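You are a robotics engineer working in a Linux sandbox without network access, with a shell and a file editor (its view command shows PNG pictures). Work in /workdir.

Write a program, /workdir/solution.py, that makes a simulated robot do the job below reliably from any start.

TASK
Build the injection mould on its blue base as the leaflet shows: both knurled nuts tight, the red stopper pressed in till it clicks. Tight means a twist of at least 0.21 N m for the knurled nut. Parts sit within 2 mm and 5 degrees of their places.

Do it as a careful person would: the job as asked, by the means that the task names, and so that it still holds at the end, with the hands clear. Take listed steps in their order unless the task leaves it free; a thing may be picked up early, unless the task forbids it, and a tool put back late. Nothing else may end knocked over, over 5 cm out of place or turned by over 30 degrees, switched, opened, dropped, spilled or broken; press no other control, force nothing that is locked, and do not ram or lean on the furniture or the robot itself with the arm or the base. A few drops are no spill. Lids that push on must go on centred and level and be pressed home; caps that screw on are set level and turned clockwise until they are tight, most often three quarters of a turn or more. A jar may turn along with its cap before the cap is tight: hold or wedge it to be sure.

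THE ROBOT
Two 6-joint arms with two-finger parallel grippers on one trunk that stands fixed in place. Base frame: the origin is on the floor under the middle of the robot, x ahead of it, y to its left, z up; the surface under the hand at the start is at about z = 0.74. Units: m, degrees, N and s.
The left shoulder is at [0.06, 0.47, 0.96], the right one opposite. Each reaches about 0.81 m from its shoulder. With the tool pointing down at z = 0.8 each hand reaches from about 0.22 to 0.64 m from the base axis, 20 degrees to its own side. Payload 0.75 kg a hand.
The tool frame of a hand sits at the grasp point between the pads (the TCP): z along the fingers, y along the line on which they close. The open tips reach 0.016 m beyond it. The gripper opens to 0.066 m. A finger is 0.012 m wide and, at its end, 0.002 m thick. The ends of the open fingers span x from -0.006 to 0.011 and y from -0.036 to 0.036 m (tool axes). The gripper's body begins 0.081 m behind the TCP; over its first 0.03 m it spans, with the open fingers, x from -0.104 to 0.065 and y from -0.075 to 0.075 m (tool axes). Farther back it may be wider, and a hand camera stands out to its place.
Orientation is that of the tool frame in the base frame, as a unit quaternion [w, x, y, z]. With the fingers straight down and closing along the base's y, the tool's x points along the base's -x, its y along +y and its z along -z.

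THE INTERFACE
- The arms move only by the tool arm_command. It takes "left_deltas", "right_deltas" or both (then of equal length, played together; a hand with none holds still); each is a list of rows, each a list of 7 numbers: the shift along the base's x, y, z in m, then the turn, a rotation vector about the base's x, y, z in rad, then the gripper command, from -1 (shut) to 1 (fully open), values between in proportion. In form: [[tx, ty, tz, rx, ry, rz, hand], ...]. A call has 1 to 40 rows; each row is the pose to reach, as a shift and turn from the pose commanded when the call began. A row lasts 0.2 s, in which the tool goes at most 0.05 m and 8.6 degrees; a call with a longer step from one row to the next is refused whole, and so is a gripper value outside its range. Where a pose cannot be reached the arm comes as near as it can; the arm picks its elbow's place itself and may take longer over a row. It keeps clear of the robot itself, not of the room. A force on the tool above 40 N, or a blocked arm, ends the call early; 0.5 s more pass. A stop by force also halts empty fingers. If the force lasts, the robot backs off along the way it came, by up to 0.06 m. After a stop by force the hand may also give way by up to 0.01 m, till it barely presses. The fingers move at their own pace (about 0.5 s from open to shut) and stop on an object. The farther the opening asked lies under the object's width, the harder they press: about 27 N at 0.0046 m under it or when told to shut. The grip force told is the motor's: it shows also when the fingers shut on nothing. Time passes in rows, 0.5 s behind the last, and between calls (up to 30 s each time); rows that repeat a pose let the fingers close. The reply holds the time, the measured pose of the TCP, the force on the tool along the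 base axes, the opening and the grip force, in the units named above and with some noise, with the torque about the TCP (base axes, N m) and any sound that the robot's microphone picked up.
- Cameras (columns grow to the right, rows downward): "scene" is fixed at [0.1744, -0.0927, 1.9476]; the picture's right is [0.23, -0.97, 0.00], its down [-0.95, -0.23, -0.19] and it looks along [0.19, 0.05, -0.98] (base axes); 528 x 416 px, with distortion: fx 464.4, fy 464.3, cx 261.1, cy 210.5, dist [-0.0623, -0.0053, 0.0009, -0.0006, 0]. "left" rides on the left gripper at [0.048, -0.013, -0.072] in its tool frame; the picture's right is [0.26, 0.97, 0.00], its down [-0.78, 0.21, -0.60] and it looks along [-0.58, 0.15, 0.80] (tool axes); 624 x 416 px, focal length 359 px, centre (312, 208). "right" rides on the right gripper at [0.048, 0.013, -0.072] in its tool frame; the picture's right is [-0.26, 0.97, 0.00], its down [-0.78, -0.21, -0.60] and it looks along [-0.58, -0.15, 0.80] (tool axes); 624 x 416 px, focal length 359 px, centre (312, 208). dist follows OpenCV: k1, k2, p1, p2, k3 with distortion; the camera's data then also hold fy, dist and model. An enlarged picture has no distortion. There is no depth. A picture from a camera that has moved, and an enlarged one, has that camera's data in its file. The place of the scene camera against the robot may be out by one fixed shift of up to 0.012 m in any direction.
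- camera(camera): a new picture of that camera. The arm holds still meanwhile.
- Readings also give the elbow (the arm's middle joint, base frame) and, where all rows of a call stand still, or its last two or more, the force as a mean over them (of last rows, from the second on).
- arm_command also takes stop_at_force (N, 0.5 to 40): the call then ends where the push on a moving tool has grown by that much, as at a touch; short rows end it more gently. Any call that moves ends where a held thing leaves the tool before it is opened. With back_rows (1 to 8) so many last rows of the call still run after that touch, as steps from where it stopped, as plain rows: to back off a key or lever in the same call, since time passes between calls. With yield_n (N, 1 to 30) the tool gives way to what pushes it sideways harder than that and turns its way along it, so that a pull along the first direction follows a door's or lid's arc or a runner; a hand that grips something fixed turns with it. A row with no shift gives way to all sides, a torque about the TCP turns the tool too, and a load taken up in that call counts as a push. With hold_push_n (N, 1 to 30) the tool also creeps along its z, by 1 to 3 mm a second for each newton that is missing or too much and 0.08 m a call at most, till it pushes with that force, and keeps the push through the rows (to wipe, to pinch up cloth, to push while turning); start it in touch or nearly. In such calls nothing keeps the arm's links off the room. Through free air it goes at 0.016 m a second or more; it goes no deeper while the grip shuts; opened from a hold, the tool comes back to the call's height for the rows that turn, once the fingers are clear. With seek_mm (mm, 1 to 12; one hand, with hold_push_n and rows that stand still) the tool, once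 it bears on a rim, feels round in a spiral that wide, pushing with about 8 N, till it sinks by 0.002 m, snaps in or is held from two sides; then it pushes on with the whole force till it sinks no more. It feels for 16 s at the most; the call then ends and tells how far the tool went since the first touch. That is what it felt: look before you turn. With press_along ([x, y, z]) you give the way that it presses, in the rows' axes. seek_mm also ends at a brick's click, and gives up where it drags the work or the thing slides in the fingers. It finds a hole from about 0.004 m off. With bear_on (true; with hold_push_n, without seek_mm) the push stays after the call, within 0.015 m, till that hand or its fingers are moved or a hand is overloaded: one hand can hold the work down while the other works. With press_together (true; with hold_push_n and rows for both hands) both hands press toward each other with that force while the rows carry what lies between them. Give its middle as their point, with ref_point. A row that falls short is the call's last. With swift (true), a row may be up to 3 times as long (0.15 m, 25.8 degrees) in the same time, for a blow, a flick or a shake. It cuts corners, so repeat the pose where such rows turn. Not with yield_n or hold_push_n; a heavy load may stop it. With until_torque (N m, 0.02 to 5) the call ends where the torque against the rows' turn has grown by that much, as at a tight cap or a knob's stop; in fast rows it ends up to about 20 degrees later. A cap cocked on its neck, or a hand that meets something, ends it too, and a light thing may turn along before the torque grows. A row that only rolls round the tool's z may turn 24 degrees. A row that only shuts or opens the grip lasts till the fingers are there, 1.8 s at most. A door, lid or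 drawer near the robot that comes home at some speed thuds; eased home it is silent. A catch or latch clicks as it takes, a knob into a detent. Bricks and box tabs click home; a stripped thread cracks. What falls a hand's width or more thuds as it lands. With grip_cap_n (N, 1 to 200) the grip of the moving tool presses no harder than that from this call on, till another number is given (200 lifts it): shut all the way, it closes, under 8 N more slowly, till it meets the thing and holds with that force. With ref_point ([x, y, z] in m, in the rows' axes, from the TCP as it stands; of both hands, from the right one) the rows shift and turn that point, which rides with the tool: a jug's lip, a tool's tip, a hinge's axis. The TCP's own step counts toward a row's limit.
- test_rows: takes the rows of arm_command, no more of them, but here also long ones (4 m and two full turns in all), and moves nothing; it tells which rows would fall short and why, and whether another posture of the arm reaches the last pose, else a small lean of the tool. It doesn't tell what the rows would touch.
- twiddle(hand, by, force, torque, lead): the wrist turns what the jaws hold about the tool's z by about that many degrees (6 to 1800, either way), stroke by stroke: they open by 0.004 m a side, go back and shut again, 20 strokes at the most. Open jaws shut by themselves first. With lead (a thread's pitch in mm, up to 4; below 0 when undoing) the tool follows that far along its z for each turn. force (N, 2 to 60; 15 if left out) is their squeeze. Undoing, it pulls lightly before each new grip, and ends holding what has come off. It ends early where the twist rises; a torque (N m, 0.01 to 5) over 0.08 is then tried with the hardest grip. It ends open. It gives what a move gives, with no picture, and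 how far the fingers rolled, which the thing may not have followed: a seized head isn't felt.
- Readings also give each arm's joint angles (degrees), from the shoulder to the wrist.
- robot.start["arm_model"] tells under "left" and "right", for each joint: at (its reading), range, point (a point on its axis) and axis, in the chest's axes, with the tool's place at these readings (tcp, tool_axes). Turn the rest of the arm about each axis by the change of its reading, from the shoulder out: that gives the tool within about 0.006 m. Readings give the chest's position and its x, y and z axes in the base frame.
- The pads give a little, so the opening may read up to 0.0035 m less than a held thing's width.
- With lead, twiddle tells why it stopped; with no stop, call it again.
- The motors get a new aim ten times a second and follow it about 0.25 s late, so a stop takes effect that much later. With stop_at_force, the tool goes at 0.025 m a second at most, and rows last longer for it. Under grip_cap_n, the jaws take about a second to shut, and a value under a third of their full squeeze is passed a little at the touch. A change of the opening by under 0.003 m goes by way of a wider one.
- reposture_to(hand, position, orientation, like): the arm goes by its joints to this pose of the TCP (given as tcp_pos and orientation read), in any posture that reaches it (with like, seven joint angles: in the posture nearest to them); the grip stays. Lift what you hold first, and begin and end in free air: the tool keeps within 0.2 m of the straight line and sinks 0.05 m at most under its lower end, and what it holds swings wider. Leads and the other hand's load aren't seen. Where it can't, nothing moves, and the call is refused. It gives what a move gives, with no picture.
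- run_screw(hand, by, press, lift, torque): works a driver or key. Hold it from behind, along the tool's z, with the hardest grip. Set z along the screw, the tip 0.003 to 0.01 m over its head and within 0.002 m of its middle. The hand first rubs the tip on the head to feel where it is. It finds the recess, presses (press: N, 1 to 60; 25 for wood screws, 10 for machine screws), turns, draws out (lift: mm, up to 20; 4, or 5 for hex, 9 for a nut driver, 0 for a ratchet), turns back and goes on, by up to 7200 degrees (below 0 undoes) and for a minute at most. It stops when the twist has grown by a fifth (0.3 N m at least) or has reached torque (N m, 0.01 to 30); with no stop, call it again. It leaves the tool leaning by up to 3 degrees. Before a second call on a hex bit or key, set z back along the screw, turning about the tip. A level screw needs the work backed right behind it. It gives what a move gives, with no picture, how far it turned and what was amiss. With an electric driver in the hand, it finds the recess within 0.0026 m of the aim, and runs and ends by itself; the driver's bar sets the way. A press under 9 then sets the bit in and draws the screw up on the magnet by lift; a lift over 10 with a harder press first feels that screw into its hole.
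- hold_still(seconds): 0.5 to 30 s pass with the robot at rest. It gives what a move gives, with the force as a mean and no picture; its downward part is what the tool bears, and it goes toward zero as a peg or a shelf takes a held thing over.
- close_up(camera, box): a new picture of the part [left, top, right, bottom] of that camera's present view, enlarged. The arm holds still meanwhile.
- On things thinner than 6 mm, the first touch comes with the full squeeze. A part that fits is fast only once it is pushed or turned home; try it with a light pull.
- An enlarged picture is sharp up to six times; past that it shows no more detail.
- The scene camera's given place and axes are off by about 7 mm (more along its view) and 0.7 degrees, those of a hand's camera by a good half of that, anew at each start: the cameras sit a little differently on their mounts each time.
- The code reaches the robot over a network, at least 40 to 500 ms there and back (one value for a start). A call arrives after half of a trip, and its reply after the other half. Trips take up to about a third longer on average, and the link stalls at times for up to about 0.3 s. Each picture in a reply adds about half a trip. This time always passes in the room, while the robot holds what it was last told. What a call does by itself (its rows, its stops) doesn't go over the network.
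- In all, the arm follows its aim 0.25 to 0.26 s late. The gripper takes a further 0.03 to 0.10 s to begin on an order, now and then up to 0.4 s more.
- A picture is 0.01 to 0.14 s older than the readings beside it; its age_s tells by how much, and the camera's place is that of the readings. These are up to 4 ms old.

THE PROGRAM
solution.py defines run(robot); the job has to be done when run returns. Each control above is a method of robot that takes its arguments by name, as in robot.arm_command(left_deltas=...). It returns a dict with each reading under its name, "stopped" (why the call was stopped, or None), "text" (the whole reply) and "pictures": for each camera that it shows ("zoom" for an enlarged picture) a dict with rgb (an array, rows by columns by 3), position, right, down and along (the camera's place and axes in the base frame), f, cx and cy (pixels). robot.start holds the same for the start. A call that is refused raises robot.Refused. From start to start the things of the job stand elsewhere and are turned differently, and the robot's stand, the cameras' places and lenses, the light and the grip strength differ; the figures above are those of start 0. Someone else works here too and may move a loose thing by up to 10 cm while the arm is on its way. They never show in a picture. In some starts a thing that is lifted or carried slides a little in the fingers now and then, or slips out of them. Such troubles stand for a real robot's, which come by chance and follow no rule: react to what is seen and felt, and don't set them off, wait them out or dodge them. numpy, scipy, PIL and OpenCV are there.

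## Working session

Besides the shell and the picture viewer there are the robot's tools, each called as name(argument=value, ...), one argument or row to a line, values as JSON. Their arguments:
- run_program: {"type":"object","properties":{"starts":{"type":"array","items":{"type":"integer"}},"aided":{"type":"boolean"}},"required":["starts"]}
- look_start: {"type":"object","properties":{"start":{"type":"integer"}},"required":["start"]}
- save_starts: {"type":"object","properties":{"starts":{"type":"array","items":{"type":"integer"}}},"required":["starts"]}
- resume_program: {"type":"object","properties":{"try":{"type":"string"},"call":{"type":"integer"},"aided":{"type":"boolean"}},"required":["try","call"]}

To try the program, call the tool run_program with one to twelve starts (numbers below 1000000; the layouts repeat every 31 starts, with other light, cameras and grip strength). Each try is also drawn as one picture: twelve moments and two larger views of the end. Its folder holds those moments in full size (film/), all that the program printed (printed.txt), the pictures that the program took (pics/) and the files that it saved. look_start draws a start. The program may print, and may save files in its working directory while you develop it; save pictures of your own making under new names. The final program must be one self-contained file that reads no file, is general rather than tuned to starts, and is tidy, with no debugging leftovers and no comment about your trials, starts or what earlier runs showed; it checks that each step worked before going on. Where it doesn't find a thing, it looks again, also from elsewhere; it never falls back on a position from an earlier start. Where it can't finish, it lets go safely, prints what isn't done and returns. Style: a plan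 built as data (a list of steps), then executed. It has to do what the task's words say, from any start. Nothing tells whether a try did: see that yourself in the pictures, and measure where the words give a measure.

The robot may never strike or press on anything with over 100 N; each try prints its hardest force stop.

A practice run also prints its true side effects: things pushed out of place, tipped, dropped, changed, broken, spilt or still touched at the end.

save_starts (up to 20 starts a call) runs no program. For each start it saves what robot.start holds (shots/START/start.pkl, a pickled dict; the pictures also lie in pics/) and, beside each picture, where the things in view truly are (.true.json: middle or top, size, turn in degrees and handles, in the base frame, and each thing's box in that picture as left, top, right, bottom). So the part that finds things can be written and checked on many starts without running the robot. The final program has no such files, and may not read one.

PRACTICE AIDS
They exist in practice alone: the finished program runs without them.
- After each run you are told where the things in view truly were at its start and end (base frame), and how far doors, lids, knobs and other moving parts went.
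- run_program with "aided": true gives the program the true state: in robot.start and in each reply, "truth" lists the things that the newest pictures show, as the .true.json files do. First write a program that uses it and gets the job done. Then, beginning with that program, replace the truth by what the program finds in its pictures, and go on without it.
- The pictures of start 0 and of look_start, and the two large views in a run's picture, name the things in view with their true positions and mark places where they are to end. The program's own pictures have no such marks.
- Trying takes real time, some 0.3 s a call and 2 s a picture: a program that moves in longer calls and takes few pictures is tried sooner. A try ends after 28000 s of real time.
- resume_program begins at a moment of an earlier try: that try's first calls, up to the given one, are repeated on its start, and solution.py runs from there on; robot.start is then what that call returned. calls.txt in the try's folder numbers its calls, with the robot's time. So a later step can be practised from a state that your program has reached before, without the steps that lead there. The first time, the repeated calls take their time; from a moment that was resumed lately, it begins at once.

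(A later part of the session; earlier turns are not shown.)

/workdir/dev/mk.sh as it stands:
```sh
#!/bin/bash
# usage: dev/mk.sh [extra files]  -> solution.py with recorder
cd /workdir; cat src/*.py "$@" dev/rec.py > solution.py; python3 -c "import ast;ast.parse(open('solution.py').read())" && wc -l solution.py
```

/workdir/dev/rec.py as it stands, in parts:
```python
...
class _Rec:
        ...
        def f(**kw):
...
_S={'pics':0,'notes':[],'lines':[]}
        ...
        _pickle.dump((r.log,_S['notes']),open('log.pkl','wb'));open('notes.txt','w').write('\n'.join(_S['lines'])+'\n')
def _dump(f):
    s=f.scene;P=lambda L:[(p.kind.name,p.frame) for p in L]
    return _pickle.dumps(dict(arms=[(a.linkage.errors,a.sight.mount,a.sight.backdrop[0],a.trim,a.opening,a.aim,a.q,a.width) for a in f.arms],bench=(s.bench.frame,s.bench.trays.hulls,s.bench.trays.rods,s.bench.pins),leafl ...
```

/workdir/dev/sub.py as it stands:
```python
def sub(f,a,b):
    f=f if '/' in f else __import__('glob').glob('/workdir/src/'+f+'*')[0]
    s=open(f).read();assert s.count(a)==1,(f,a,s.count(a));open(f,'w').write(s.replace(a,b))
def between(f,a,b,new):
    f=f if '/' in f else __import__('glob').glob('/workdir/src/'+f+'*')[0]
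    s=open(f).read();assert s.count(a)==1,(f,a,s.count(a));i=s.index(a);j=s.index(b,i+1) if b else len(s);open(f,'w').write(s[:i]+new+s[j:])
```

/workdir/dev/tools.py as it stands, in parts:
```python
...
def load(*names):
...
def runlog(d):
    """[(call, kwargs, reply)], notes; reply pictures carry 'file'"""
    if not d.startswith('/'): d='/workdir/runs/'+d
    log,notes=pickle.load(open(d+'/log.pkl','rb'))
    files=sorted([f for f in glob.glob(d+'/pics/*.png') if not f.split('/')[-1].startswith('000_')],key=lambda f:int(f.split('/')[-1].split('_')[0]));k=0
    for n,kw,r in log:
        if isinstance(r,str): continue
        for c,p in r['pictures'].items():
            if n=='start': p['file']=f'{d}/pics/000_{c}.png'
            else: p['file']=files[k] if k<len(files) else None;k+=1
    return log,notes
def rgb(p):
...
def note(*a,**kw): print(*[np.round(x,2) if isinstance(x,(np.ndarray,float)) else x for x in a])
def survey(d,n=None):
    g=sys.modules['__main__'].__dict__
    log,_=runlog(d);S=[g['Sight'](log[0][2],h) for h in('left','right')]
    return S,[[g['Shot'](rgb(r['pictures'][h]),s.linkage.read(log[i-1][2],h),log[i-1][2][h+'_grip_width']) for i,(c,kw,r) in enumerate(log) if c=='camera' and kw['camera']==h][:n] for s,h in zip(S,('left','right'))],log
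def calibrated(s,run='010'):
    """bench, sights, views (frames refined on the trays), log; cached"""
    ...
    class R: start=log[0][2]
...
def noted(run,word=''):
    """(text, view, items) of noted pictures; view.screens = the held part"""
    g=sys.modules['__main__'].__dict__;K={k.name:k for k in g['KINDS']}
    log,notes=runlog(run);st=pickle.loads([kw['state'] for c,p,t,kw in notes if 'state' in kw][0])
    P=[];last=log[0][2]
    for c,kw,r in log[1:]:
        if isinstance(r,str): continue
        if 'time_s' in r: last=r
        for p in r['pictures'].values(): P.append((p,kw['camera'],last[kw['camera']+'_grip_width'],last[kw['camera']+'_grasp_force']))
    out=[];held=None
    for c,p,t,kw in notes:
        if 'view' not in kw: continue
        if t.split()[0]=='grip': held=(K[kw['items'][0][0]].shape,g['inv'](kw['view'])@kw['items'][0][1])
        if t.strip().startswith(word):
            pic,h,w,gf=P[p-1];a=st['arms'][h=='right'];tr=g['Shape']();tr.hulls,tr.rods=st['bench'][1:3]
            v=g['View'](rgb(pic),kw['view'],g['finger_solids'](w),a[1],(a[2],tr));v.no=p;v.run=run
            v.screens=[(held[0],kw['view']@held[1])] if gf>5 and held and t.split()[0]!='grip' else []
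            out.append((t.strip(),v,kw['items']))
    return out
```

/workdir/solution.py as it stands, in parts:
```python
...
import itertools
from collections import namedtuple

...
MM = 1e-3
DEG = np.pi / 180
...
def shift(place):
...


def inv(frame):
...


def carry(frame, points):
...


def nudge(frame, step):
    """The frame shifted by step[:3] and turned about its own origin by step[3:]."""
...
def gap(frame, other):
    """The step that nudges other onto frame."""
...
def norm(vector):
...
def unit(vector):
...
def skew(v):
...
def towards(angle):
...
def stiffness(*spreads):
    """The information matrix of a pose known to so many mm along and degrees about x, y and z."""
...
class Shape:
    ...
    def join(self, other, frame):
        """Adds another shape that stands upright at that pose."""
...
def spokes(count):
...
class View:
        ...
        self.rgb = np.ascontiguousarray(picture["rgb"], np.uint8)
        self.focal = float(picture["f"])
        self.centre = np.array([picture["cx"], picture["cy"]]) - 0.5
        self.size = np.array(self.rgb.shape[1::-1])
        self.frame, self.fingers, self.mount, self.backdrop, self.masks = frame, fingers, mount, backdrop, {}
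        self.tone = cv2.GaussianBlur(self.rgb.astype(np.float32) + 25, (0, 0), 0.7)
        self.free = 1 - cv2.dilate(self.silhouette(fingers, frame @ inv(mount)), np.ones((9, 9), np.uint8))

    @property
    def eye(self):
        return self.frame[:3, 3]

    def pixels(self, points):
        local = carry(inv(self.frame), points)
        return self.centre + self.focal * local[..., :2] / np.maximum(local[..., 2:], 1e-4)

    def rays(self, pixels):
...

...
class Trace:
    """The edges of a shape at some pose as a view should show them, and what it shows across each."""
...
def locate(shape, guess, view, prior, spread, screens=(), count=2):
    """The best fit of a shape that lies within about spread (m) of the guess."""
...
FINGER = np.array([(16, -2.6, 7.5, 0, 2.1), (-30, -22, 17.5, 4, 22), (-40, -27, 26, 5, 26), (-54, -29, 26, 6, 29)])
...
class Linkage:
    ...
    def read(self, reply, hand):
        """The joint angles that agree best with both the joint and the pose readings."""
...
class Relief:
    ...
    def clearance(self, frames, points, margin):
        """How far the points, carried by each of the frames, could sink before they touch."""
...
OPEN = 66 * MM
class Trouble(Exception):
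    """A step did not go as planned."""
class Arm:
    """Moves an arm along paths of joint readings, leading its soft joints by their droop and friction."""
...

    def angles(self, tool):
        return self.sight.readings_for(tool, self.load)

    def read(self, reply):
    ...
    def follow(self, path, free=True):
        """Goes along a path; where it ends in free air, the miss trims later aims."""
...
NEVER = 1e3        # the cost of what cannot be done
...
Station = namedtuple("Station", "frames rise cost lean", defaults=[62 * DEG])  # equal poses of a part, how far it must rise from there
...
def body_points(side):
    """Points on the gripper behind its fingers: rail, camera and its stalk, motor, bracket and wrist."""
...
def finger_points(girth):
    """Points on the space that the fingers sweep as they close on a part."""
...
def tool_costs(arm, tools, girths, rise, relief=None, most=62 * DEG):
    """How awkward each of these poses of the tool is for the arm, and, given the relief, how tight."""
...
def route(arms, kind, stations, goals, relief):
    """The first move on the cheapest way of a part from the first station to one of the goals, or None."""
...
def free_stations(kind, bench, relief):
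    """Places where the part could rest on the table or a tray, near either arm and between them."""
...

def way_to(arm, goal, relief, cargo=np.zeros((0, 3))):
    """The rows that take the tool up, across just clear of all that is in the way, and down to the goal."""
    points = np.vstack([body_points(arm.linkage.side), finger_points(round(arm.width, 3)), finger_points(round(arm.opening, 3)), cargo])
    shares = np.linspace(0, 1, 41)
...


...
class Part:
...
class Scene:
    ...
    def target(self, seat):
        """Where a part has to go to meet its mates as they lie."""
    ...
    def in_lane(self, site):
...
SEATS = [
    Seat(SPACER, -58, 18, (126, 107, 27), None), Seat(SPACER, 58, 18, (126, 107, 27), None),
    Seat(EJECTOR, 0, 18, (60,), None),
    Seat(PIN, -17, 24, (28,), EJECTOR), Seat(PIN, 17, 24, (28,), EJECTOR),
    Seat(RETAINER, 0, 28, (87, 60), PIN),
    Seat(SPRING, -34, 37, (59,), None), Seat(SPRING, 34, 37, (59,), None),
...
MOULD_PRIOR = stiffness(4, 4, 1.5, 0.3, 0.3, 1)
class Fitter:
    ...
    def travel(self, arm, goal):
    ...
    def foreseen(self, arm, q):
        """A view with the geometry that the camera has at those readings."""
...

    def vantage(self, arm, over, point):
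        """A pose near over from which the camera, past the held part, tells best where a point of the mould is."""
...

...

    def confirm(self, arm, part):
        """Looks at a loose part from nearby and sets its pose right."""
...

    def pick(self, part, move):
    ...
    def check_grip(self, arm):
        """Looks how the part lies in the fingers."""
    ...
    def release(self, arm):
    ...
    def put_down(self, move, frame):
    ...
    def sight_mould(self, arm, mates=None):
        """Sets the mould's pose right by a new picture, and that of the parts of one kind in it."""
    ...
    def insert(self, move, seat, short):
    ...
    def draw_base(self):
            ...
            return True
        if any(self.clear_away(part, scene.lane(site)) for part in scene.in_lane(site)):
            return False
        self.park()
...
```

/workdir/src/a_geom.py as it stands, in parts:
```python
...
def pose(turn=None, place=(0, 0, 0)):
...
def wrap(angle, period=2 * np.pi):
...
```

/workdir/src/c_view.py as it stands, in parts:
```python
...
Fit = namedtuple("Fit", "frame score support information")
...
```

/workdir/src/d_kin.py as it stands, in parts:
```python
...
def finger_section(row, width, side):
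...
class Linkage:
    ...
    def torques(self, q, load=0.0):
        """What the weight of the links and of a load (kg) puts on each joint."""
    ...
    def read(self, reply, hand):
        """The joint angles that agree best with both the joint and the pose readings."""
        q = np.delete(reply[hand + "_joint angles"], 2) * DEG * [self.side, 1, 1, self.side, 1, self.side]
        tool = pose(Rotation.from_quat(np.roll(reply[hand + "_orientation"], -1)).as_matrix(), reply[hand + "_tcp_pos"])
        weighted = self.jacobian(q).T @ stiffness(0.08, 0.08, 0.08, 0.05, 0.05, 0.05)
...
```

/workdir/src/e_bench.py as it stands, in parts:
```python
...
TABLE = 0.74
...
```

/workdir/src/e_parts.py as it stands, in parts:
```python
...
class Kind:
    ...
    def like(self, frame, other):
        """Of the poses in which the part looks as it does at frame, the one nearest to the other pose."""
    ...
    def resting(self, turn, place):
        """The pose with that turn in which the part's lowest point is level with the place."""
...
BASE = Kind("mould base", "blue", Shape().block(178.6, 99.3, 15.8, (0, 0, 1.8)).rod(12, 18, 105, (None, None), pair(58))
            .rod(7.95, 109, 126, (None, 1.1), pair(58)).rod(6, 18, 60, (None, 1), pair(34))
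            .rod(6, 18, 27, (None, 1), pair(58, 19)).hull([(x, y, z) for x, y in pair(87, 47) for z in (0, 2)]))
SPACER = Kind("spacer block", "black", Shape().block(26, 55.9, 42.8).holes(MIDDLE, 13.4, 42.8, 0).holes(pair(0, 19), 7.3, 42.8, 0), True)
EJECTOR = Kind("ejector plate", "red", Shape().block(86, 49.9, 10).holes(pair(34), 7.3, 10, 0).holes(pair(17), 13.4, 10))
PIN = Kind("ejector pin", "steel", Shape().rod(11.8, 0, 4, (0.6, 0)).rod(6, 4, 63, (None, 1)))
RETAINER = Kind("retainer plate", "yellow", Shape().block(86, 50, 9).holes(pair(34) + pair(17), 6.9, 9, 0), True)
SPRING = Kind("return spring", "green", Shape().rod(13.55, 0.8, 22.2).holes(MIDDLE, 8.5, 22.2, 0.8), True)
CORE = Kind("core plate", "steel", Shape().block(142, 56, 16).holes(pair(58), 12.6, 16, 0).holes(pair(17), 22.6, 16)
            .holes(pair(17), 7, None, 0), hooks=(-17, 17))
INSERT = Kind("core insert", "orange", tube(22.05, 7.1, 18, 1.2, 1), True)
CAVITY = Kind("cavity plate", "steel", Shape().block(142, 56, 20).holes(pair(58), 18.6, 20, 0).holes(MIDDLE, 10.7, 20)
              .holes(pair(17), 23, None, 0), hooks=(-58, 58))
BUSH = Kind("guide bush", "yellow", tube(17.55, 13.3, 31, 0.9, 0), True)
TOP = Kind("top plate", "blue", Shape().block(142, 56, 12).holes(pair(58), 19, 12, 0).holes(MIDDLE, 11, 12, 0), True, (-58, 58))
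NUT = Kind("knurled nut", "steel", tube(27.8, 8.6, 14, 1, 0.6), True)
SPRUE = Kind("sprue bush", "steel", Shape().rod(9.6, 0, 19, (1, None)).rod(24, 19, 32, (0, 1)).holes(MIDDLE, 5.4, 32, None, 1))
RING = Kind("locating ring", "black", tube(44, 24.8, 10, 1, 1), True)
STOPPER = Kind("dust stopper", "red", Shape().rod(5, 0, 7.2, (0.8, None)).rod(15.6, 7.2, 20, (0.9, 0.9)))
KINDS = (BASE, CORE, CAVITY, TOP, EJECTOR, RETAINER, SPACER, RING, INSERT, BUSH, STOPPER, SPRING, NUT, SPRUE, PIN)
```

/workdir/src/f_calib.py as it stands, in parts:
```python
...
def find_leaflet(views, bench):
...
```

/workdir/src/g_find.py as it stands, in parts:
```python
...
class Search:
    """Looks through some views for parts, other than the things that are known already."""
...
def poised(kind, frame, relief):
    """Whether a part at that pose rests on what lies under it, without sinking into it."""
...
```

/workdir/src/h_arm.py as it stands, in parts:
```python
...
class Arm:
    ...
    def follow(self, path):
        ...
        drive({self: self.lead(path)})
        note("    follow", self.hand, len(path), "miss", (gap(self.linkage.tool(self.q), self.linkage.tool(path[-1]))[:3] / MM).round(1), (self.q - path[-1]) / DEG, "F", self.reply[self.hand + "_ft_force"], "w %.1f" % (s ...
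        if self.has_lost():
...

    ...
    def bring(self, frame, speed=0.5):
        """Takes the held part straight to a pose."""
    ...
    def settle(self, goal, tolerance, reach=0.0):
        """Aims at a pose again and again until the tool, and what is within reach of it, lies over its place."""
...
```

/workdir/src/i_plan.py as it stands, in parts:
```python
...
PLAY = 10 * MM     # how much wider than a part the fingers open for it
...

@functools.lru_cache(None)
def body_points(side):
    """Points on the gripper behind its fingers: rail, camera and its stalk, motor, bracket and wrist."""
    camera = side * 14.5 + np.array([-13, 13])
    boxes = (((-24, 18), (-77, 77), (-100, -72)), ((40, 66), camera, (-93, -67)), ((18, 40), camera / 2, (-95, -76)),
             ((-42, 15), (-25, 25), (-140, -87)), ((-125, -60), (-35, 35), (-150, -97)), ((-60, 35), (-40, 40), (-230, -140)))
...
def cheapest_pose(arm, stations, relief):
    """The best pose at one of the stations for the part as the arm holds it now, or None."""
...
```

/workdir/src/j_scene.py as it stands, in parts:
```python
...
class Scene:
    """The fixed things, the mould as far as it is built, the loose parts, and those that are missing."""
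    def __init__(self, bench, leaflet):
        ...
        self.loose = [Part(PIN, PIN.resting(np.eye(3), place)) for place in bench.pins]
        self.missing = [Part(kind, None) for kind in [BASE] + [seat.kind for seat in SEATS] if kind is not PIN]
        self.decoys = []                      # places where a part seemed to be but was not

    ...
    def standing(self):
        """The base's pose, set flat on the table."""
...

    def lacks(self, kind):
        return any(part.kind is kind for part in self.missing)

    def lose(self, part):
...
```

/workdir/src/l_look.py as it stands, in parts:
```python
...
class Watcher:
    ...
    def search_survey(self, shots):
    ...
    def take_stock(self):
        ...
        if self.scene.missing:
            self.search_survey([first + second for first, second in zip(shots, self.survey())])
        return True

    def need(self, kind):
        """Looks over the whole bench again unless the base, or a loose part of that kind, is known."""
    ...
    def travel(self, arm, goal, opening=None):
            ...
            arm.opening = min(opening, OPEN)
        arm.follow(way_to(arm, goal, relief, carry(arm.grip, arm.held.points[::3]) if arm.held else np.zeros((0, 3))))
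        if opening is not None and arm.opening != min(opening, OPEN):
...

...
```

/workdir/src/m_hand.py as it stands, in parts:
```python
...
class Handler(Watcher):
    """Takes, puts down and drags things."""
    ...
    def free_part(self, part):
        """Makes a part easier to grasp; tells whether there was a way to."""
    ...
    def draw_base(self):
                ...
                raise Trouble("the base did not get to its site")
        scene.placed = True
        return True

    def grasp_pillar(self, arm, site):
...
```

View /workdir/start0/pics/000_scene.png

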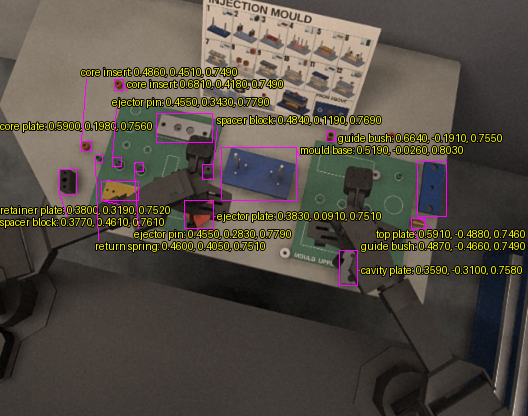

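```bash
cd /workdir && cat > src/k_steps.py <<'E'


class Seat(namedtuple("Seat", "kind x z gates mates", defaults=[None])):
    """Where a part belongs (mm along the mould, and of its underside over the table), the heights at which it
    has to slip over or into something on its way down, and the kind of part whose place it must follow."""

    @property
    def frame(self):
        return self.kind.resting(np.eye(3), np.array([self.x * MM, 0, self.z * MM + BASE.points[:, 2].min()]))

    def stations(self, base):
        """The seat, and places just over it from which a part that is well guided slides home by itself."""
        return [Station(shift(Z * short * MM) @ base @ self.frame @ self.kind.flips, (self.gates[0] + 8 - self.z - short) * MM, 0.4 * short,
                        (3 if self.kind is NUT else 62) * DEG)
                for short in (0, 3, 6, 9) if short <= max(0, self.gates[-1] - self.z - 15)]
E
cat > src/n_build.py <<'E'


# ---------------------------------------------------------------- building

# How far to the side of its aim a part is tried, time after time, where it does not go in.
HOPS = [radius * MM * towards(2.4 * count) for count, radius in enumerate((0, 0, 0, 0.9, 0.9, 0.9, 1.6, 1.6, 1.6, 1.6, 1.6))]


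class Fitting:
    """A held part on its way down to its seat. Heights are those of its underside over the table, in mm."""

    def __init__(self, scene, arm, seat, frame):
        self.scene, self.arm, self.seat, self.frame = scene, arm, seat, frame
        self.short = round(gap(frame, scene.standing() @ seat.frame)[2] / MM)  # how far over its seat it is let go
        self.bias = 0.0

    def at(self, height, aside=0 * X):
        return shift(Z * (height + self.bias - self.seat.z) * MM + aside) @ self.seat.kind.like(self.scene.target(self.seat), self.frame)

    @property
    def off(self):
        return gap(self.arm.carried, self.at(0))[:3] / MM

    @property
    def height(self):
        return self.off[2]

    def gauge(self, height, aside):
        """Touches down beside the seat on a face of known height, so as to read heights without bias."""
        self.arm.bring(self.at(height + 4, aside), 0.4)
        self.arm.bring(self.at(height - 4, aside), 0.08)
        note("   gauge", self.off)
        self.bias = np.clip(self.height - height, -2.5, 2.5) * (self.height < height + 3.5)


class Fitter(Handler):
    """Fits the parts into the mould."""

    def next_move(self, part, seat):
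        """The part's next move toward a seat, by way of other places if need be, and whether it is the last."""
        relief = self.scene.relief(part)
        stations = [Station(part.frame[None], 0.03, 0)] + seat.stations(self.scene.standing())
        goals = range(1, len(stations))
        move = (route(self.arms, part.kind, stations, goals, relief)
                or route(self.arms, part.kind, stations + free_stations(part.kind, self.scene.bench.frame, relief), goals, relief))
        return move, move is not None and move.target in goals

    def fetch(self, seat):
        """Gets a part one move nearer to a seat; gives its fitting once the hand holds it right over the seat."""
        scene, kind = self.scene, seat.kind
        self.need(kind)
        parts = sorted((part for part in scene.loose if part.kind is kind), key=lambda part: norm(gap(part.frame, scene.target(seat))[:3]))
        for part in parts:
            move, last = self.next_move(part, seat)
            if move:
                self.pick(part, move)
                return self.line_up(Fitting(scene, move.arm, seat, move.frame)) if last else self.put_down(move.arm, move.frame)
        if not any(self.free_part(part) for part in parts):
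            scene.lose(parts[0])
            raise Trouble(f"the {kind.name} cannot be grasped where it lies")

    def line_up(self, job):
        """Takes the held part over its seat, and looks at the grip and the mould on the way."""
        scene, arm, seat, planned = self.scene, job.arm, job.seat, job.arm.grip
        if norm(job.off[:2]) < 4 and job.height < seat.gates[0] - 8:
            self.check_grip(arm)
            return Fitting(scene, arm, seat, seat.kind.like(job.frame, arm.carried))
        self.travel(arm, self.vantage(arm, job.at(seat.gates[0] + 22) @ inv(arm.grip), scene.target(seat)[:3, 3]))
        self.check_grip(arm)
        self.sight_mould(arm)
        if norm(gap(arm.grip, planned) * [1, 1, 1, 0.04, 0.04, 0.04]) > 3 * MM:
            frame = cheapest_pose(arm, seat.stations(scene.standing()), scene.relief())
            if frame is None:
                raise Trouble(f"the {seat.kind.name} lies badly in the fingers")
            job = Fitting(scene, arm, seat, frame)
        if norm(job.off[:2]) > 8 or norm(gap(arm.carried, job.frame)[3:]) > 10 * DEG:
            self.travel(arm, job.at(seat.gates[0] + 10) @ inv(arm.grip))
        return job

    def look_again(self, arm):
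        self.check_grip(arm)
        self.sight_mould(arm, slightly=True)

    def sink(self, job, aim, enough, speed):
        """Lowers the part toward a height. Until it gets low enough, lifts it a little and tries again."""
        arm = job.arm
        for count, aside in enumerate(HOPS):
            arm.bring(job.at(aim, aside), speed)
            note("   sunk", aim, job.off, "OK" if job.height < enough else "BLOCKED")
            if job.height < enough:
                return
            arm.bring(job.at(job.height + 6, HOPS[(count + 1) % len(HOPS)]), 0.2)
            if count % 3 == 0:
                self.look_again(arm)
        if job.seat.mates in (PIN, CAVITY):
            self.scene.unseat(job.seat.mates)
        raise Trouble(f"the {arm.held.name} does not go in")

    def lower(self, job):
        """Takes the part down through each gate in turn, and on to its seat."""
        rest = job.seat.z + job.short
        floor, aim = rest if job.short else rest - 3, None
        for gate in job.seat.gates:
            if job.height > gate + 8:
                job.arm.bring(job.at(gate + 5), 0.4)
            if job.height > gate - 3.5:
                aim = max(gate - 7, floor)
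                self.sink(job, aim, max(gate - 3.5, rest + 2), 0.08)
        if aim != floor or job.height > rest + 2.5:
            self.sink(job, floor, rest + (3.5 if job.short else 2.5), 0.25)

    def verify(self, arm, seat, part, play=3 * MM):
        """Looks whether a part that has been let go sits in its seat, and counts it to the mould if so."""
        scene, kind, start = self.scene, seat.kind, arm.tool
        back = unit((start @ arm.sight.mount)[:3, 2] * [-1, -1, 0])
        for aside in (0.03 * back + 0.02 * Z if kind.plate else None, 0.02 * back + 0.02 * np.cross(Z, back) + 0.025 * Z):
            if aside is not None:
                self.travel(arm, self.clear_of_things(arm, shift(aside) @ start))
            view = self.sight_mould(arm, [(kind.shape, part.frame)])
            home = kind.like(scene.base @ seat.frame, part.frame)
            screens, prior = [(scene.mould(), scene.base)], stiffness(1, 1, 1.5, 2, 2, 2)
            fits = [locate(kind.shape, shift(Z * lift * MM) @ home, view, prior, 0.003, screens, 1) for lift in (0, 4, 9)]
            found = max(fits, key=lambda f: f.score + 0.04 * (f is fits[0]))
            off = gap(inv(scene.base) @ found.frame, inv(scene.base) @ home)
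            note("  seated", kind.name, found.score, off / np.repeat([MM, DEG], 3), view=view.frame, items=[(kind.name, found.frame)])
            astray = norm(off[:2]) + abs(off[5]) * 0.4 * kind.size[0] * kind.plate
            if found.score > 0.35 and astray < play and off[2] < 3 * MM and norm(off[3:5]) < (3 if kind.plate else 6) * DEG:
                scene.loose.remove(part)
                scene.fitted[seat] = nudge(seat.frame, off * [1, 1, 0, 0, 0, not kind.round])
                return
        if found.score > 0.45:
            part.frame, part.fresh = found.frame, True
        else:
            scene.lose(part)
        raise Trouble(f"the {kind.name} does not sit right")

    def let_go(self, job, **limits):
        self.verify(job.arm, job.seat, self.release(job.arm, job.at(job.seat.z)), **limits)

    def put_in(self, seat):
        if job := self.fetch(seat):
            self.lower(job)
            self.let_go(job)

    def stand_in_recess(self, seat):
        """The recess is so shallow that the hand first feels for the height of its rim."""
        if job := self.fetch(seat):
            job.gauge(seat.gates[0], 0.009 * self.scene.standing()[:3, 1])
            self.lower(job)
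            self.let_go(job)

    def lay_centred(self, seat):
        """Nothing guides this plate well, so the hand centres it just over its seat and lets it go there."""
        if job := self.fetch(seat):
            self.lower(job)
            hover = job.height + 3
            job.arm.bring(job.at(hover), 0.2)
            self.look_again(job.arm)
            job.arm.settle(job.at(hover) @ inv(job.arm.grip), 0.4 * MM, 0.058)
            note("   hover", job.off)
            self.let_go(job, play=1.2 * MM)

    def screw_on(self, seat):
        raise Trouble("not written")

    def press_in(self, seat):
        raise Trouble("not written")
E
cat > src/z_main.py <<'E'


# ---------------------------------------------------------------- the plan

Step = namedtuple("Step", "words act is_done")
TRIES = 14  # how often a step is taken up at most, counting each move that only brings a part nearer


def fitting(words, skill, *seat):
    seat = Seat(*seat)
    return Step(words, functools.partial(skill, seat=seat), lambda scene: seat in scene.fitted)


PLAN = [
    Step("find the trays and the parts", Fitter.take_stock, bool),
    Step("draw the base within easy reach", Fitter.draw_base, lambda scene: scene.placed),
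    fitting("put the first spacer block on its pillar", Fitter.put_in, SPACER, -58, 18, (126, 107, 27)),
    fitting("put the second spacer block on its pillar", Fitter.put_in, SPACER, 58, 18, (126, 107, 27)),
    fitting("put the ejector plate on the guide pins", Fitter.put_in, EJECTOR, 0, 18, (60,)),
    fitting("stand the first ejector pin on its head", Fitter.stand_in_recess, PIN, -17, 24, (28,), EJECTOR),
    fitting("stand the second ejector pin on its head", Fitter.stand_in_recess, PIN, 17, 24, (28,), EJECTOR),
    fitting("put the retainer plate over the pins", Fitter.put_in, RETAINER, 0, 28, (87, 60), PIN),
    fitting("put the first return spring on its guide pin", Fitter.put_in, SPRING, -34, 37.8, (61,)),
    fitting("put the second return spring on its guide pin", Fitter.put_in, SPRING, 34, 37.8, (61,)),
    fitting("put the core plate on the pillars", Fitter.put_in, CORE, 0, 60.8, (126, 107, 87)),
    fitting("put the first core insert into its pocket", Fitter.put_in, INSERT, -17, 68.8, (87, 77), CORE),
    fitting("put the second core insert into its pocket", Fitter.put_in, INSERT, 17, 68.8, (87, 77), CORE),
    fitting("lay the cavity plate on the core plate", Fitter.lay_centred, CAVITY, 0, 76.8, (126, 87)),
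    fitting("put the first guide bush on its pillar", Fitter.put_in, BUSH, -58, 76.8, (126, 107, 97), CAVITY),
    fitting("put the second guide bush on its pillar", Fitter.put_in, BUSH, 58, 76.8, (126, 107, 97), CAVITY),
    fitting("put the top plate on the bushes", Fitter.put_in, TOP, 0, 96.8, (126, 108), BUSH),
    fitting("screw the first knurled nut tight", Fitter.screw_on, NUT, -58, 108.8, (126,)),
    fitting("screw the second knurled nut tight", Fitter.screw_on, NUT, 58, 108.8, (126,)),
    fitting("put the sprue bush into the top plate", Fitter.put_in, SPRUE, 0, 89.8, (109, 97), TOP),
    fitting("put the locating ring round the sprue bush", Fitter.put_in, RING, 0, 108.8, (122,), SPRUE),
    fitting("press the stopper in till it clicks", Fitter.press_in, STOPPER, 0, 114.6, (122,), SPRUE),
]


def open_steps(fitter):
    return [step for step in PLAN if fitter.scene is None or not step.is_done(fitter.scene)]


def attempt(act, fitter):
    """Tells whether an act went through without trouble."""
    try:
        act(fitter)
    except (Trouble, fitter.robot.Refused, np.linalg.LinAlgError) as trouble:
        print("Trouble:", trouble)
        note("TROUBLE", repr(trouble))
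        return False
    return True


def run(robot):
    fitter, tries = Fitter(robot), Counter()
    while (steps := open_steps(fitter)) and tries[steps[0]] < TRIES:
        tries[steps[0]] += 1
        note("STEP", steps[0].words, tries[steps[0]], state=_dump(fitter))
        if not attempt(steps[0].act, fitter) and fitter.scene:
            any(attempt(Fitter.recover, fitter) for _ in range(3))
    note("END", state=_dump(fitter))
    for _ in range(3):
        if fitter.scene is None or attempt(Fitter.recover, fitter) and attempt(Fitter.park, fitter):
            break
    print("\n".join("Not done: " + step.words for step in steps) or "The mould is built.")
E
python3 - <<'E'
import sys;sys.path.insert(0,'dev')
from sub import *
sub('a_','from collections import namedtuple','from collections import Counter, namedtuple')
sub('j_','[Part(kind, None) for kind in [BASE] + [seat.kind for seat in SEATS] if kind is not PIN]','[Part(kind, None) for kind in KINDS + TWINS if kind is not PIN]')
sub('j_','''    def lacks(self, kind):''','''    def unseat(self, kind):
        """Counts the fitted parts of a kind as loose again."""
        self.loose += [Part(kind, self.base @ self.fitted.pop(seat), True) for seat in list(self.fitted) if seat.kind is kind]

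    def lacks(self, kind):''')
s=open('src/e_parts.py').read();open('src/e_parts.py','w').write(s+'TWINS = (SPACER, INSERT, BUSH, SPRING, NUT, PIN)\n')
sub('l_','''            self.search_survey([first + second for first, second in zip(shots, self.survey())])
        return True
''','''            self.search_survey([first + second for first, second in zip(shots, self.survey())])
''')
between('l_','    def vantage(self','    def confirm','''    def clear_of_things(self, arm, tool, relief=None):
        """The pose, raised as far as it takes to keep the hand and what it holds well off everything."""
        points = np.vstack([arm.cargo, finger_points(round(arm.width, 3)), body_points(arm.linkage.side)])
        return shift(Z * max(0.014 - (relief or self.scene.relief()).clearance(tool, points, 6), 0)) @ tool

    def vantage(self, arm, over, point):
        """A pose near over from which the camera, past the held part, tells best where a point of the mould is."""
        scene, options = self.scene, []
        mould, relief = scene.mould(), scene.relief()
        lever = np.c_[np.eye(3), skew(scene.base[:3, 3] - point)] * np.array([[1], [1], [0.3]])
        for aside in np.vstack([0 * X, 0.025 * spokes(8), 0.05 * spokes(8), 0.075 * spokes(8)]):
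            tool = self.clear_of_things(arm, shift(aside) @ over, relief)
            if not options or tool_costs(arm, tool, 0, 0) < NEVER:
                trace = Trace(self.foreseen(arm, arm.angles(tool)), mould, scene.base, [(arm.held.shape, tool @ arm.grip)])
                slopes = trace.slopes(scene.base)
                spread = np.trace(lever @ np.linalg.solve(slopes.T * trace.weight @ slopes / 6 + MOULD_PRIOR, lever.T))
                options.append((spread + (0.006 * norm(gap(tool, over))) ** 2 + (0.3 * MM) ** 2 * aside.any(), tool))
        note("  vantage", options[0][0] ** 0.5 / MM, min(o[0] for o in options) ** 0.5 / MM, gap(min(options, key=lambda option: option[0])[1], over)[:3] / MM)
        return min(options, key=lambda option: option[0])[1]

''')
sub('l_','way_to(arm, goal, relief, carry(arm.grip, arm.held.points[::3]) if arm.held else np.zeros((0, 3)))','way_to(arm, goal, relief)')
sub('i_','def way_to(arm, goal, relief, cargo=np.zeros((0, 3))):','def way_to(arm, goal, relief):')
sub('i_','finger_points(round(arm.opening, 3)), cargo])','finger_points(round(arm.opening, 3)), arm.cargo])')
sub('h_','''    def angles(self, tool):''','''    @property
    def cargo(self):
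        """Points on the held part, in the tool's frame."""
        return carry(self.grip, self.held.points[::2]) if self.held else np.zeros((0, 3))

    def angles(self, tool):''')
sub('m_','''for part in scene.in_lane(site)):
                return False''','''for part in scene.in_lane(site)):
                return''')
sub('m_','''        scene.placed = True
        return True
''','''        scene.placed = True
''')
between('/workdir/dev/rec.py','def _dump(f):',None,'''def _dump(f):
    s=f.scene;P=lambda L:[(p.kind.name,p.frame,p.fresh) for p in L]
    if s is None: return None
    T=_S.get('truth') or [];b=[t for t in T if t['name']=='mould base']
    if len(s.fitted)>_S.get('n',0):
        for t in T:
            if b and t['name']==list(s.fitted)[-1].kind.name and norm(np.subtract(t['centre'],b[0]['centre'])[:2])<.1: note('  TRUE',t['name'],(np.subtract(t['centre'],b[0]['centre'])@s.standing()[:3,:3])[:2]/MM,(np.array(t['foot_top_z'])-.74)/MM,t['tilt'],t['yaw']-b[0]['yaw'])
    _S['n']=len(s.fitted)
    return _pickle.dumps(dict(arms=[(a.linkage.errors,a.sight.mount,a.sight.backdrop[0],a.adrift,a.opening,a.aim,a.q,a.width) for a in f.arms],bench=(s.bench.frame,s.bench.trays.hulls,s.bench.trays.rods,s.bench.pins),leaflet=s.fixtures[1][1],base=s.base,placed=s.placed,fitted=[(k.kind.name,k.x,v) for k,v in s.fitted.items()],loose=P(s.loose),missing=P(s.missing)))
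def _seats(): return [s.act.keywords['seat'] for s in PLAN if hasattr(s.act,'keywords')]
''')
sub('/workdir/dev/tools.py',"if 'state' in kw][0])","if kw.get('state')][0])")
E
dev/mk.sh; python3 -m pyflakes solution.py 2>&1 | head
```

```text
2112 solution.py
python3.13: No module named pyflakes
```

```bash
cd /workdir && cat > dev/mock.py <<'E'
"""mock.py [-f RATE] S.. : whole plan against a kinematic fake robot; vision gives back what is expected, failing at RATE"""
import sys;sys.path.insert(0,'dev')
from tools import *
import traceback,random
load()
args=sys.argv[1:];RATE=0
if args[0]=='-f': RATE=float(args[1]);args=args[2:]
V=len(args)==1
_n=note
def note(*a,**k):
    if V and 'follow' not in a[0]: _n('%.0f'%R.t,*a)
    if a[0]=='STEP': R.steps.append(a[1])
_dump=lambda f:0
class Fake:
    class Refused(Exception): pass
    def __init__(s,start):
        s.start=dict(start,pictures={c:rgb(p) for c,p in start['pictures'].items()});s.t=0;s.pics=0;s.steps=[];s.hits={}
    def bind(s,f):
        s.f=f;s.A={a.hand:a for a in f.arms};s.q={h:a.q for h,a in s.A.items()};s.cmd={h:a.linkage.tool(a.q) for h,a in s.A.items()};s.w={h:OPEN for h in s.A};s.g={h:0 for h in s.A}
    def reply(s,stopped=None,text=''):
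        r=dict(time_s=s.t,stopped=stopped,text=text,pictures={})
        for h,a in s.A.items():
            T=a.linkage.tool(s.q[h]);sd=a.linkage.side
            r.update({h+'_tcp_pos':T[:3,3],h+'_orientation':np.roll(Rotation.from_matrix(T[:3,:3]).as_quat(),1),h+'_joint angles':np.insert(s.q[h]*[sd,1,1,sd,1,sd]/DEG,2,0),h+'_grip_width':s.w[h],h+'_grasp_force':0,h+'_ft_force':[0,0,0],h+'_moment':[0,0,0]})
        return r
    def go(s,h,T):
        a=s.A[h];L=a.linkage;aim=L.angles(T);aim[5]=s.q[h][5]+wrap(aim[5]-s.q[h][5])
        if norm(gap(L.tool(aim),T))>.003: s.hit('unreach',norm(gap(L.tool(aim),T))/MM)
        over=np.maximum(L.limits[:,0]-aim,aim-L.limits[:,1])
        if over.max()>0: s.hit('limit%d'%over.argmax(),over.max()/DEG)
        tq=L.torques(aim,a.load)-Arm.BORNE*L.torques(aim);eq=aim+tq/Arm.SPRINGS;fr=Arm.FRICTION+Arm.BINDING*abs(tq)
        s.q[h]=np.clip(s.q[h],eq-fr,eq+fr);s.cmd[h]=T
    def hit(s,what,v):
        k=(len(s.steps),s.steps[-1][:24],what,sys._getframe(6).f_code.co_name,sys._getframe(7).f_code.co_name);s.hits[k]=max(s.hits.get(k,0),round(float(v),1))
    def arm_command(s,**kw):
        rel=s.f.scene.relief()
        for h,a in s.A.items():
            rows=kw.get(h+'_deltas')
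            if rows is None: continue
            rows=np.array(rows);assert 1<=len(rows)<=40 and np.isfinite(rows).all() and abs(rows[:,6]).max()<=1,rows
            T0=s.cmd[h]
            for row in rows:
                T=nudge(T0,row[:6]);d=gap(T,s.cmd[h])
                if norm(d[:3])>.05 or norm(d[3:])>8.6*DEG: s.hit('REFUSED',norm(d[3:])/DEG)
                s.go(h,T);want=(row[6]+1)/2*OPEN
                if want>s.g[h] and s.w[h]==s.g[h]: s.g[h]=0
                s.w[h]=max(want,s.g[h]);tool=a.sight.tool(s.q[h],a.load)
                for nm,P in (('body',body_points(a.linkage.side)),('finger',finger_points(round(max(s.w[h]-PLAY*(s.w[h]>s.g[h]),0),3)))):
                    c=rel.clearance(tool,P,0)
                    if c<-.004: s.hit(nm,-c/MM)
            n=len(rows)
        s.t+=.2*n+.9
        for h,a in s.A.items():
            if a.held and s.g[h] and random.random()<RATE/6: s.g[h]=s.w[h]=0;s.lastseen(a.held);s.cmd[h]=a.linkage.tool(s.q[h]);return s.reply('held thing left the tool')
        return s.reply(text='click')
    def lastseen(s,kind): pass
    def reposture_to(s,hand,position,orientation,like):
        s.go(hand,pose(Rotation.from_quat(np.roll(orientation,-1)).as_matrix(),position));s.t+=2;return s.reply()
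    def twiddle(s,hand,**kw):
        s.t+=30;s.w[hand]=.036;s.g[hand]=0;a=s.A[hand];s.go(hand,shift(Z*(TABLE+.131-a.tool[2,3]))@s.cmd[hand]);return s.reply('the twist rose','the twist rose')
    def hold_still(s,seconds): s.t+=seconds;return s.reply()
    def camera(s,camera): s.pics+=1;s.t+=.5;return dict(pictures={camera:s.start['pictures'][camera]})
    def close_up(s,camera,box):
        assert 0<=box[0]<box[2]<=624 and 0<=box[1]<box[3]<=416 or s.start['pictures'][camera]['rgb'].shape[1]!=624,box
        s.pics+=1;s.t+=.5;return dict(pictures={'zoom':s.start['pictures'][camera]})
_fit=fit
def fake_fit(shape,start,views,prior,expected=None,screens=(),reaches=()):
    Trace(views[0],shape,start,screens)
    if not hasattr(views[0],'ok'): views[0].ok=random.random()>=RATE
    return Fit(start if expected is None else expected,.7*views[0].ok,100,np.eye(6))
overlap=lambda *a:1
_pick=Handler.pick
def pick(self,part,move):
    R.g[move.arm.hand]=move.girth;R.home.setdefault(part.kind,[]).append(part.frame);_pick(self,part,move)
Handler.pick=pick
_gp=Handler.grasp_pillar
def gp(self,arm,site): R.g[arm.hand]=PILLAR;return _gp(self,arm,site)
Handler.grasp_pillar=gp
_lose=Scene.lose
def lose(self,part):
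    f=part.frame
    if part.kind is not BASE and not poised(part.kind,f,self.relief(part)) and norm(gap(f,self.base)[:2])>.07 and part.kind in R.home: f=R.home[part.kind][-1]
    R.lost.append((part.kind,f));_lose(self,part)
Scene.lose=lose
def find(self,kinds):
    out=[x for x in R.lost if x[0] in kinds and random.random()>3*RATE][:1];R.lost=[x for x in R.lost if not any(x is o for o in out)];return [(*x,.7) for x in out]
Search.find=find
for s in map(int,args):
    random.seed(s);fit=_fit;run_='010' if s<12 else '011';b,S,Vw,log=calibrated(s,run_);R=Fake(log[0][2]);R.lost=[];R.home={}
    leaf=find_leaflet(Vw,b.frame);fit=fake_fit
    def take_stock(f):
        f.arms=[Arm(R,h) for h in('left','right')]
        for a,x in zip(f.arms,S): a.sight,a.linkage=x,x.linkage;a.q=a.aim=a.angles(a.rest);a.adrift=False
        f.scene=sc=Scene(b,leaf);K={k.name:k for k in KINDS};R.bind(f)
        for n,fr,m in pickle.load(open(f'/workdir/runs/{run_}_start{s}/found.pkl','rb')):
            sc.missing.remove([p for p in sc.missing if p.kind.name==n][0])
            if n=='mould base': sc.base=fr
            else: sc.loose.append(Part(K[n],fr))
    PLAN[0]=PLAN[0]._replace(act=take_stock);t0=time.time()
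    if os.environ.get('NONUT'): PLAN=[p._replace(act=functools.partial(Fitter.put_in,**p.act.keywords)) if p.words[:5] in('screw','press') else p for p in PLAN]
    print('=== start',s)
    try: run(R)
    except Exception: traceback.print_exc()
    print('sim %.0f s, %d pics, cpu %.0f'%(R.t,R.pics,time.time()-t0),{k[:28]:v for k,v in Counter(R.steps).items() if v>1},flush=True)
    for k,v in R.hits.items(): print('   ',k,v)
E
export OMP_NUM_THREADS=1; NONUT=1 timeout 550 python3 dev/mock.py 1 2>&1 | tail -60 | cut -c1-200
```

```text
    (3, 'draw the base within eas', 'finger', 'pick', 'pick') 28.0
    (3, 'draw the base within eas', 'finger', 'shift_part', '<genexpr>') 28.0
    (3, 'draw the base within eas', 'finger', 'release', 'put_down') 19.8
    (4, 'draw the base within eas', 'finger', 'pick', 'pick') 24.2
    (4, 'draw the base within eas', 'finger', 'shift_part', '<genexpr>') 25.9
    (4, 'draw the base within eas', 'finger', 'release', 'put_down') 20.3
    (5, 'draw the base within eas', 'finger', 'draw_base', 'attempt') 60.6
    (5, 'draw the base within eas', 'finger', 'run', '<module>') 80.4
    (6, 'put the first spacer blo', 'finger', 'pick', 'pick') 14.0
    (6, 'put the first spacer blo', 'finger', 'fetch', 'put_in') 14.0
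    (7, 'put the first spacer blo', 'finger', 'pick', 'pick') 14.0
    (7, 'put the first spacer blo', 'finger', 'fetch', 'put_in') 14.0
    (7, 'put the first spacer blo', 'finger', 'put_in', 'attempt') 17.6
    (7, 'put the first spacer blo', 'finger', 'release', 'let_go') 13.0
    (8, 'put the second spacer bl', 'finger', 'pick', 'pick') 14.0
    (8, 'put the second spacer bl', 'finger', 'fetch', 'put_in') 14.0
    (8, 'put the second spacer bl', 'finger', 'put_in', 'attempt') 16.7
    (8, 'put the second spacer bl', 'finger', 'release', 'let_go') 12.1
    (9, 'put the ejector plate on', 'finger', 'pick', 'pick') 5.0
    (9, 'put the ejector plate on', 'finger', 'fetch', 'put_in') 5.0
    (10, 'stand the first ejector ', 'finger', 'release', 'let_go') 21.1
    (12, 'put the retainer plate o', 'finger', 'pick', 'pick') 7.7
    (12, 'put the retainer plate o', 'finger', 'fetch', 'put_in') 7.6
    (13, 'put the retainer plate o', 'finger', 'pick', 'pick') 7.7
    (13, 'put the retainer plate o', 'finger', 'fetch', 'put_in') 7.7
    (13, 'put the retainer plate o', 'finger', 'put_in', 'attempt') 10.3
    (14, 'put the first return spr', 'finger', 'pick', 'pick') 13.9
    (14, 'put the first return spr', 'finger', 'fetch', 'put_in') 13.9
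    (14, 'put the first return spr', 'finger', 'put_in', 'attempt') 16.9
    (14, 'put the first return spr', 'finger', 'release', 'let_go') 12.4
    (16, 'put the core plate on th', 'finger', 'pick', 'pick') 15.5
    (16, 'put the core plate on th', 'finger', 'fetch', 'put_in') 15.5
    (16, 'put the core plate on th', 'finger', 'put_in', 'attempt') 17.1
    (16, 'put the core plate on th', 'finger', 'release', 'let_go') 12.6
    (17, 'put the first core inser', 'finger', 'pick', 'pick') 7.2
    (17, 'put the first core inser', 'finger', 'fetch', 'put_in') 7.2
    (18, 'put the second core inse', 'finger', 'put_in', 'attempt') 7.8
    (19, 'lay the cavity plate on ', 'finger', 'lay_centred', 'attempt') 19.3
    (19, 'lay the cavity plate on ', 'finger', 'release', 'let_go') 14.4
    (20, 'put the first guide bush', 'finger', 'put_in', 'attempt') 10.0
    (20, 'put the first guide bush', 'finger', 'release', 'let_go') 4.0
    (21, 'put the second guide bus', 'finger', 'pick', 'pick') 6.9
    (21, 'put the second guide bus', 'finger', 'fetch', 'put_in') 6.9
    (22, 'put the top plate on the', 'finger', 'pick', 'pick') 9.6
    (22, 'put the top plate on the', 'finger', 'fetch', 'put_in') 9.6
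    (23, 'screw the first knurled ', 'finger', 'pick', 'pick') 9.8
    (23, 'screw the first knurled ', 'finger', 'fetch', 'put_in') 9.8
    (24, 'screw the second knurled', 'finger', 'fetch', 'put_in') 9.4
    (25, 'screw the second knurled', 'finger', 'pick', 'pick') 6.5
    (25, 'screw the second knurled', 'finger', 'fetch', 'put_in') 6.5
    (25, 'screw the second knurled', 'finger', 'put_in', 'attempt') 9.5
    (25, 'screw the second knurled', 'finger', 'release', 'let_go') 5.2
    (26, 'put the sprue bush into ', 'finger', 'pick', 'pick') 9.6
    (26, 'put the sprue bush into ', 'finger', 'fetch', 'put_in') 9.6
    (26, 'put the sprue bush into ', 'finger', 'put_in', 'attempt') 12.7
    (26, 'put the sprue bush into ', 'finger', 'release', 'let_go') 8.3
    (27, 'put the locating ring ro', 'finger', 'pick', 'pick') 12.4
    (27, 'put the locating ring ro', 'finger', 'fetch', 'put_in') 12.4
    (27, 'put the locating ring ro', 'finger', 'put_in', 'attempt') 10.1
    (27, 'put the locating ring ro', 'finger', 'release', 'let_go') 6.1
```

```bash
cd /workdir && python3 - <<'E'
import sys;sys.path.insert(0,'dev')
from sub import *
f='/workdir/dev/mock.py'
sub(f,"finger_points(round(max(s.w[h]-PLAY*(s.w[h]>s.g[h]),0),3))","fpts(round(s.w[h],3))")
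sub(f,"class Fake:","""@functools.lru_cache(None)
def fpts(w):
    rows=np.transpose([np.interp(np.arange(16,-54,-3),FINGER[::-1,0],c[::-1]) for c in FINGER.T]);rows[:,3]=np.maximum(rows[:,3],3);rows[:,4]=np.maximum(rows[:,4],3)
    return np.vstack([finger_section(r,w,s) for r in rows for s in(-1,1)])*MM
class Fake:""")
E
export OMP_NUM_THREADS=1; (NONUT=1 timeout 570 python3 dev/mock.py 0 1 2 3 4 5 6 7 8 9 10 11 > /tmp/a.txt 2>&1 &  NONUT=1 timeout 570 python3 dev/mock.py 12 13 14 15 16 17 18 19 20 21 22 23 > /tmp/b.txt 2>&1; wait); cat /tmp/a.txt /tmp/b.txt | cut -c1-330 | head -90
```

```text
=== start 0
Trouble: the fingers missed the spacer block
Trouble: the fingers missed the retainer plate
The mould is built.
sim 889 s, 100 pics, cpu 29 {'draw the base within easy re': 3, 'put the first spacer block o': 2, 'put the retainer plate over ': 2, 'screw the second knurled nut': 2}
    (4, 'draw the base within eas', 'body', 'run', '<module>') 11.2
    (4, 'draw the base within eas', 'finger', 'run', '<module>') 73.1
    (5, 'put the first spacer blo', 'finger', 'fetch', 'put_in') 14.8
    (11, 'put the retainer plate o', 'finger', 'fetch', 'put_in') 8.6
=== start 1
Trouble: the fingers missed the spacer block
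Trouble: the fingers missed the retainer plate
The mould is built.
sim 917 s, 103 pics, cpu 27 {'draw the base within easy re': 4, 'put the first spacer block o': 2, 'put the retainer plate over ': 2, 'screw the second knurled nut': 2}
    (5, 'draw the base within eas', 'finger', 'run', '<module>') 80.4
    (6, 'put the first spacer blo', 'finger', 'fetch', 'put_in') 14.0
    (12, 'put the retainer plate o', 'finger', 'fetch', 'put_in') 7.6
=== start 2
Trouble: the fingers missed the spacer block
Trouble: the fingers missed the retainer plate
Trouble: the knurled nut cannot be grasped where it lies
Trouble: the knurled nut cannot be grasped where it lies
Trouble: the knurled nut cannot be grasped where it lies
Trouble: the knurled nut cannot be grasped where it lies
Trouble: the knurled nut cannot be grasped where it lies
Trouble: the knurled nut cannot be grasped where it lies
Trouble: the knurled nut cannot be grasped where it lies
Trouble: the knurled nut cannot be grasped where it lies
Trouble: the knurled nut cannot be grasped where it lies
Trouble: the knurled nut cannot be grasped where it lies
Trouble: the knurled nut cannot be grasped where it lies
Trouble: the knurled nut cannot be grasped where it lies
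Trouble: the knurled nut cannot be grasped where it lies
Trouble: the knurled nut cannot be grasped where it lies
Not done: screw the second knurled nut tight
Not done: put the sprue bush into the top plate
Not done: put the locating ring round the sprue bush
Not done: press the stopper in till it clicks
sim 947 s, 118 pics, cpu 53 {'draw the base within easy re': 5, 'put the first spacer block o': 2, 'put the retainer plate over ': 2, 'put the core plate on the pi': 2, 'screw the second knurled nut': 14}
    (6, 'draw the base within eas', 'body', 'run', '<module>') 18.5
    (6, 'draw the base within eas', 'finger', 'run', '<module>') 80.4
    (7, 'put the first spacer blo', 'finger', 'fetch', 'put_in') 15.5
    (13, 'put the retainer plate o', 'finger', 'fetch', 'put_in') 7.1
    (15, 'put the first return spr', 'REFUSED', 'pick', 'pick') 4.2
    (17, 'put the core plate on th', 'finger', 'drag_plate', 'free_part') 8.1
    (17, 'put the core plate on th', 'finger', 'free_part', '<genexpr>') 8.1
    (17, 'put the core plate on th', 'finger', '<genexpr>', 'fetch') 8.0
=== start 3
Trouble: the fingers missed the spacer block
Trouble: the fingers missed the retainer plate
Trouble: the fingers missed the core plate
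The mould is built.
sim 930 s, 106 pics, cpu 33 {'draw the base within easy re': 3, 'put the first spacer block o': 2, 'put the retainer plate over ': 2, 'put the first return spring ': 2, 'put the core plate on the pi': 2, 'screw the second knurled nut': 2}
    (4, 'draw the base within eas', 'finger', 'run', '<module>') 80.5
    (5, 'put the first spacer blo', 'finger', 'fetch', 'put_in') 15.5
    (11, 'put the retainer plate o', 'finger', 'fetch', 'put_in') 9.1
    (16, 'put the core plate on th', 'finger', 'fetch', 'put_in') 15.4
=== start 4
Trouble: the fingers missed the spacer block
Trouble: the fingers missed the retainer plate
The mould is built.
sim 958 s, 103 pics, cpu 26 {'draw the base within easy re': 2, 'put the first spacer block o': 2, 'put the ejector plate on the': 2, 'put the retainer plate over ': 3, 'put the core plate on the pi': 2}
    (3, 'draw the base within eas', 'body', 'run', '<module>') 10.8
    (3, 'draw the base within eas', 'finger', 'run', '<module>') 80.4
    (4, 'put the first spacer blo', 'finger', 'fetch', 'put_in') 20.7
    (11, 'put the retainer plate o', 'finger', 'fetch', 'put_in') 7.6
    (16, 'put the core plate on th', 'finger', 'drag_plate', 'free_part') 9.0
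    (16, 'put the core plate on th', 'finger', 'free_part', '<genexpr>') 9.1
    (16, 'put the core plate on th', 'finger', '<genexpr>', 'fetch') 8.9
    (19, 'put the second core inse', 'REFUSED', 'pick', 'pick') 5.0
=== start 5
Trouble: the fingers missed the spacer block
Trouble: the fingers missed the retainer plate
Trouble: the fingers missed the core plate
The mould is built.
sim 910 s, 100 pics, cpu 27 {'draw the base within easy re': 2, 'put the first spacer block o': 2, 'put the ejector plate on the': 2, 'put the retainer plate over ': 2, 'put the core plate on the pi': 2}
    (3, 'draw the base within eas', 'finger', 'run', '<module>') 80.4
    (4, 'put the first spacer blo', 'finger', 'fetch', 'put_in') 14.0
    (11, 'put the retainer plate o', 'finger', 'fetch', 'put_in') 7.6
    (15, 'put the core plate on th', 'finger', 'fetch', 'put_in') 12.6
    (18, 'put the second core inse', 'REFUSED', 'pick', 'pick') 7.2
=== start 6
Trouble: the fingers missed the spacer block
Trouble: the fingers missed the retainer plate
The mould is built.
sim 855 s, 94 pics, cpu 26 {'draw the base within easy re': 2, 'put the first spacer block o': 2, 'put the retainer plate over ': 2}
    (3, 'draw the base within eas', 'finger', 'run', '<module>') 80.5
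    (4, 'put the first spacer blo', 'finger', 'fetch', 'put_in') 19.5
    (10, 'put the retainer plate o', 'REFUSED', 'pick', 'pick') 6.8
    (10, 'put the retainer plate o', 'finger', 'fetch', 'put_in') 6.4
```

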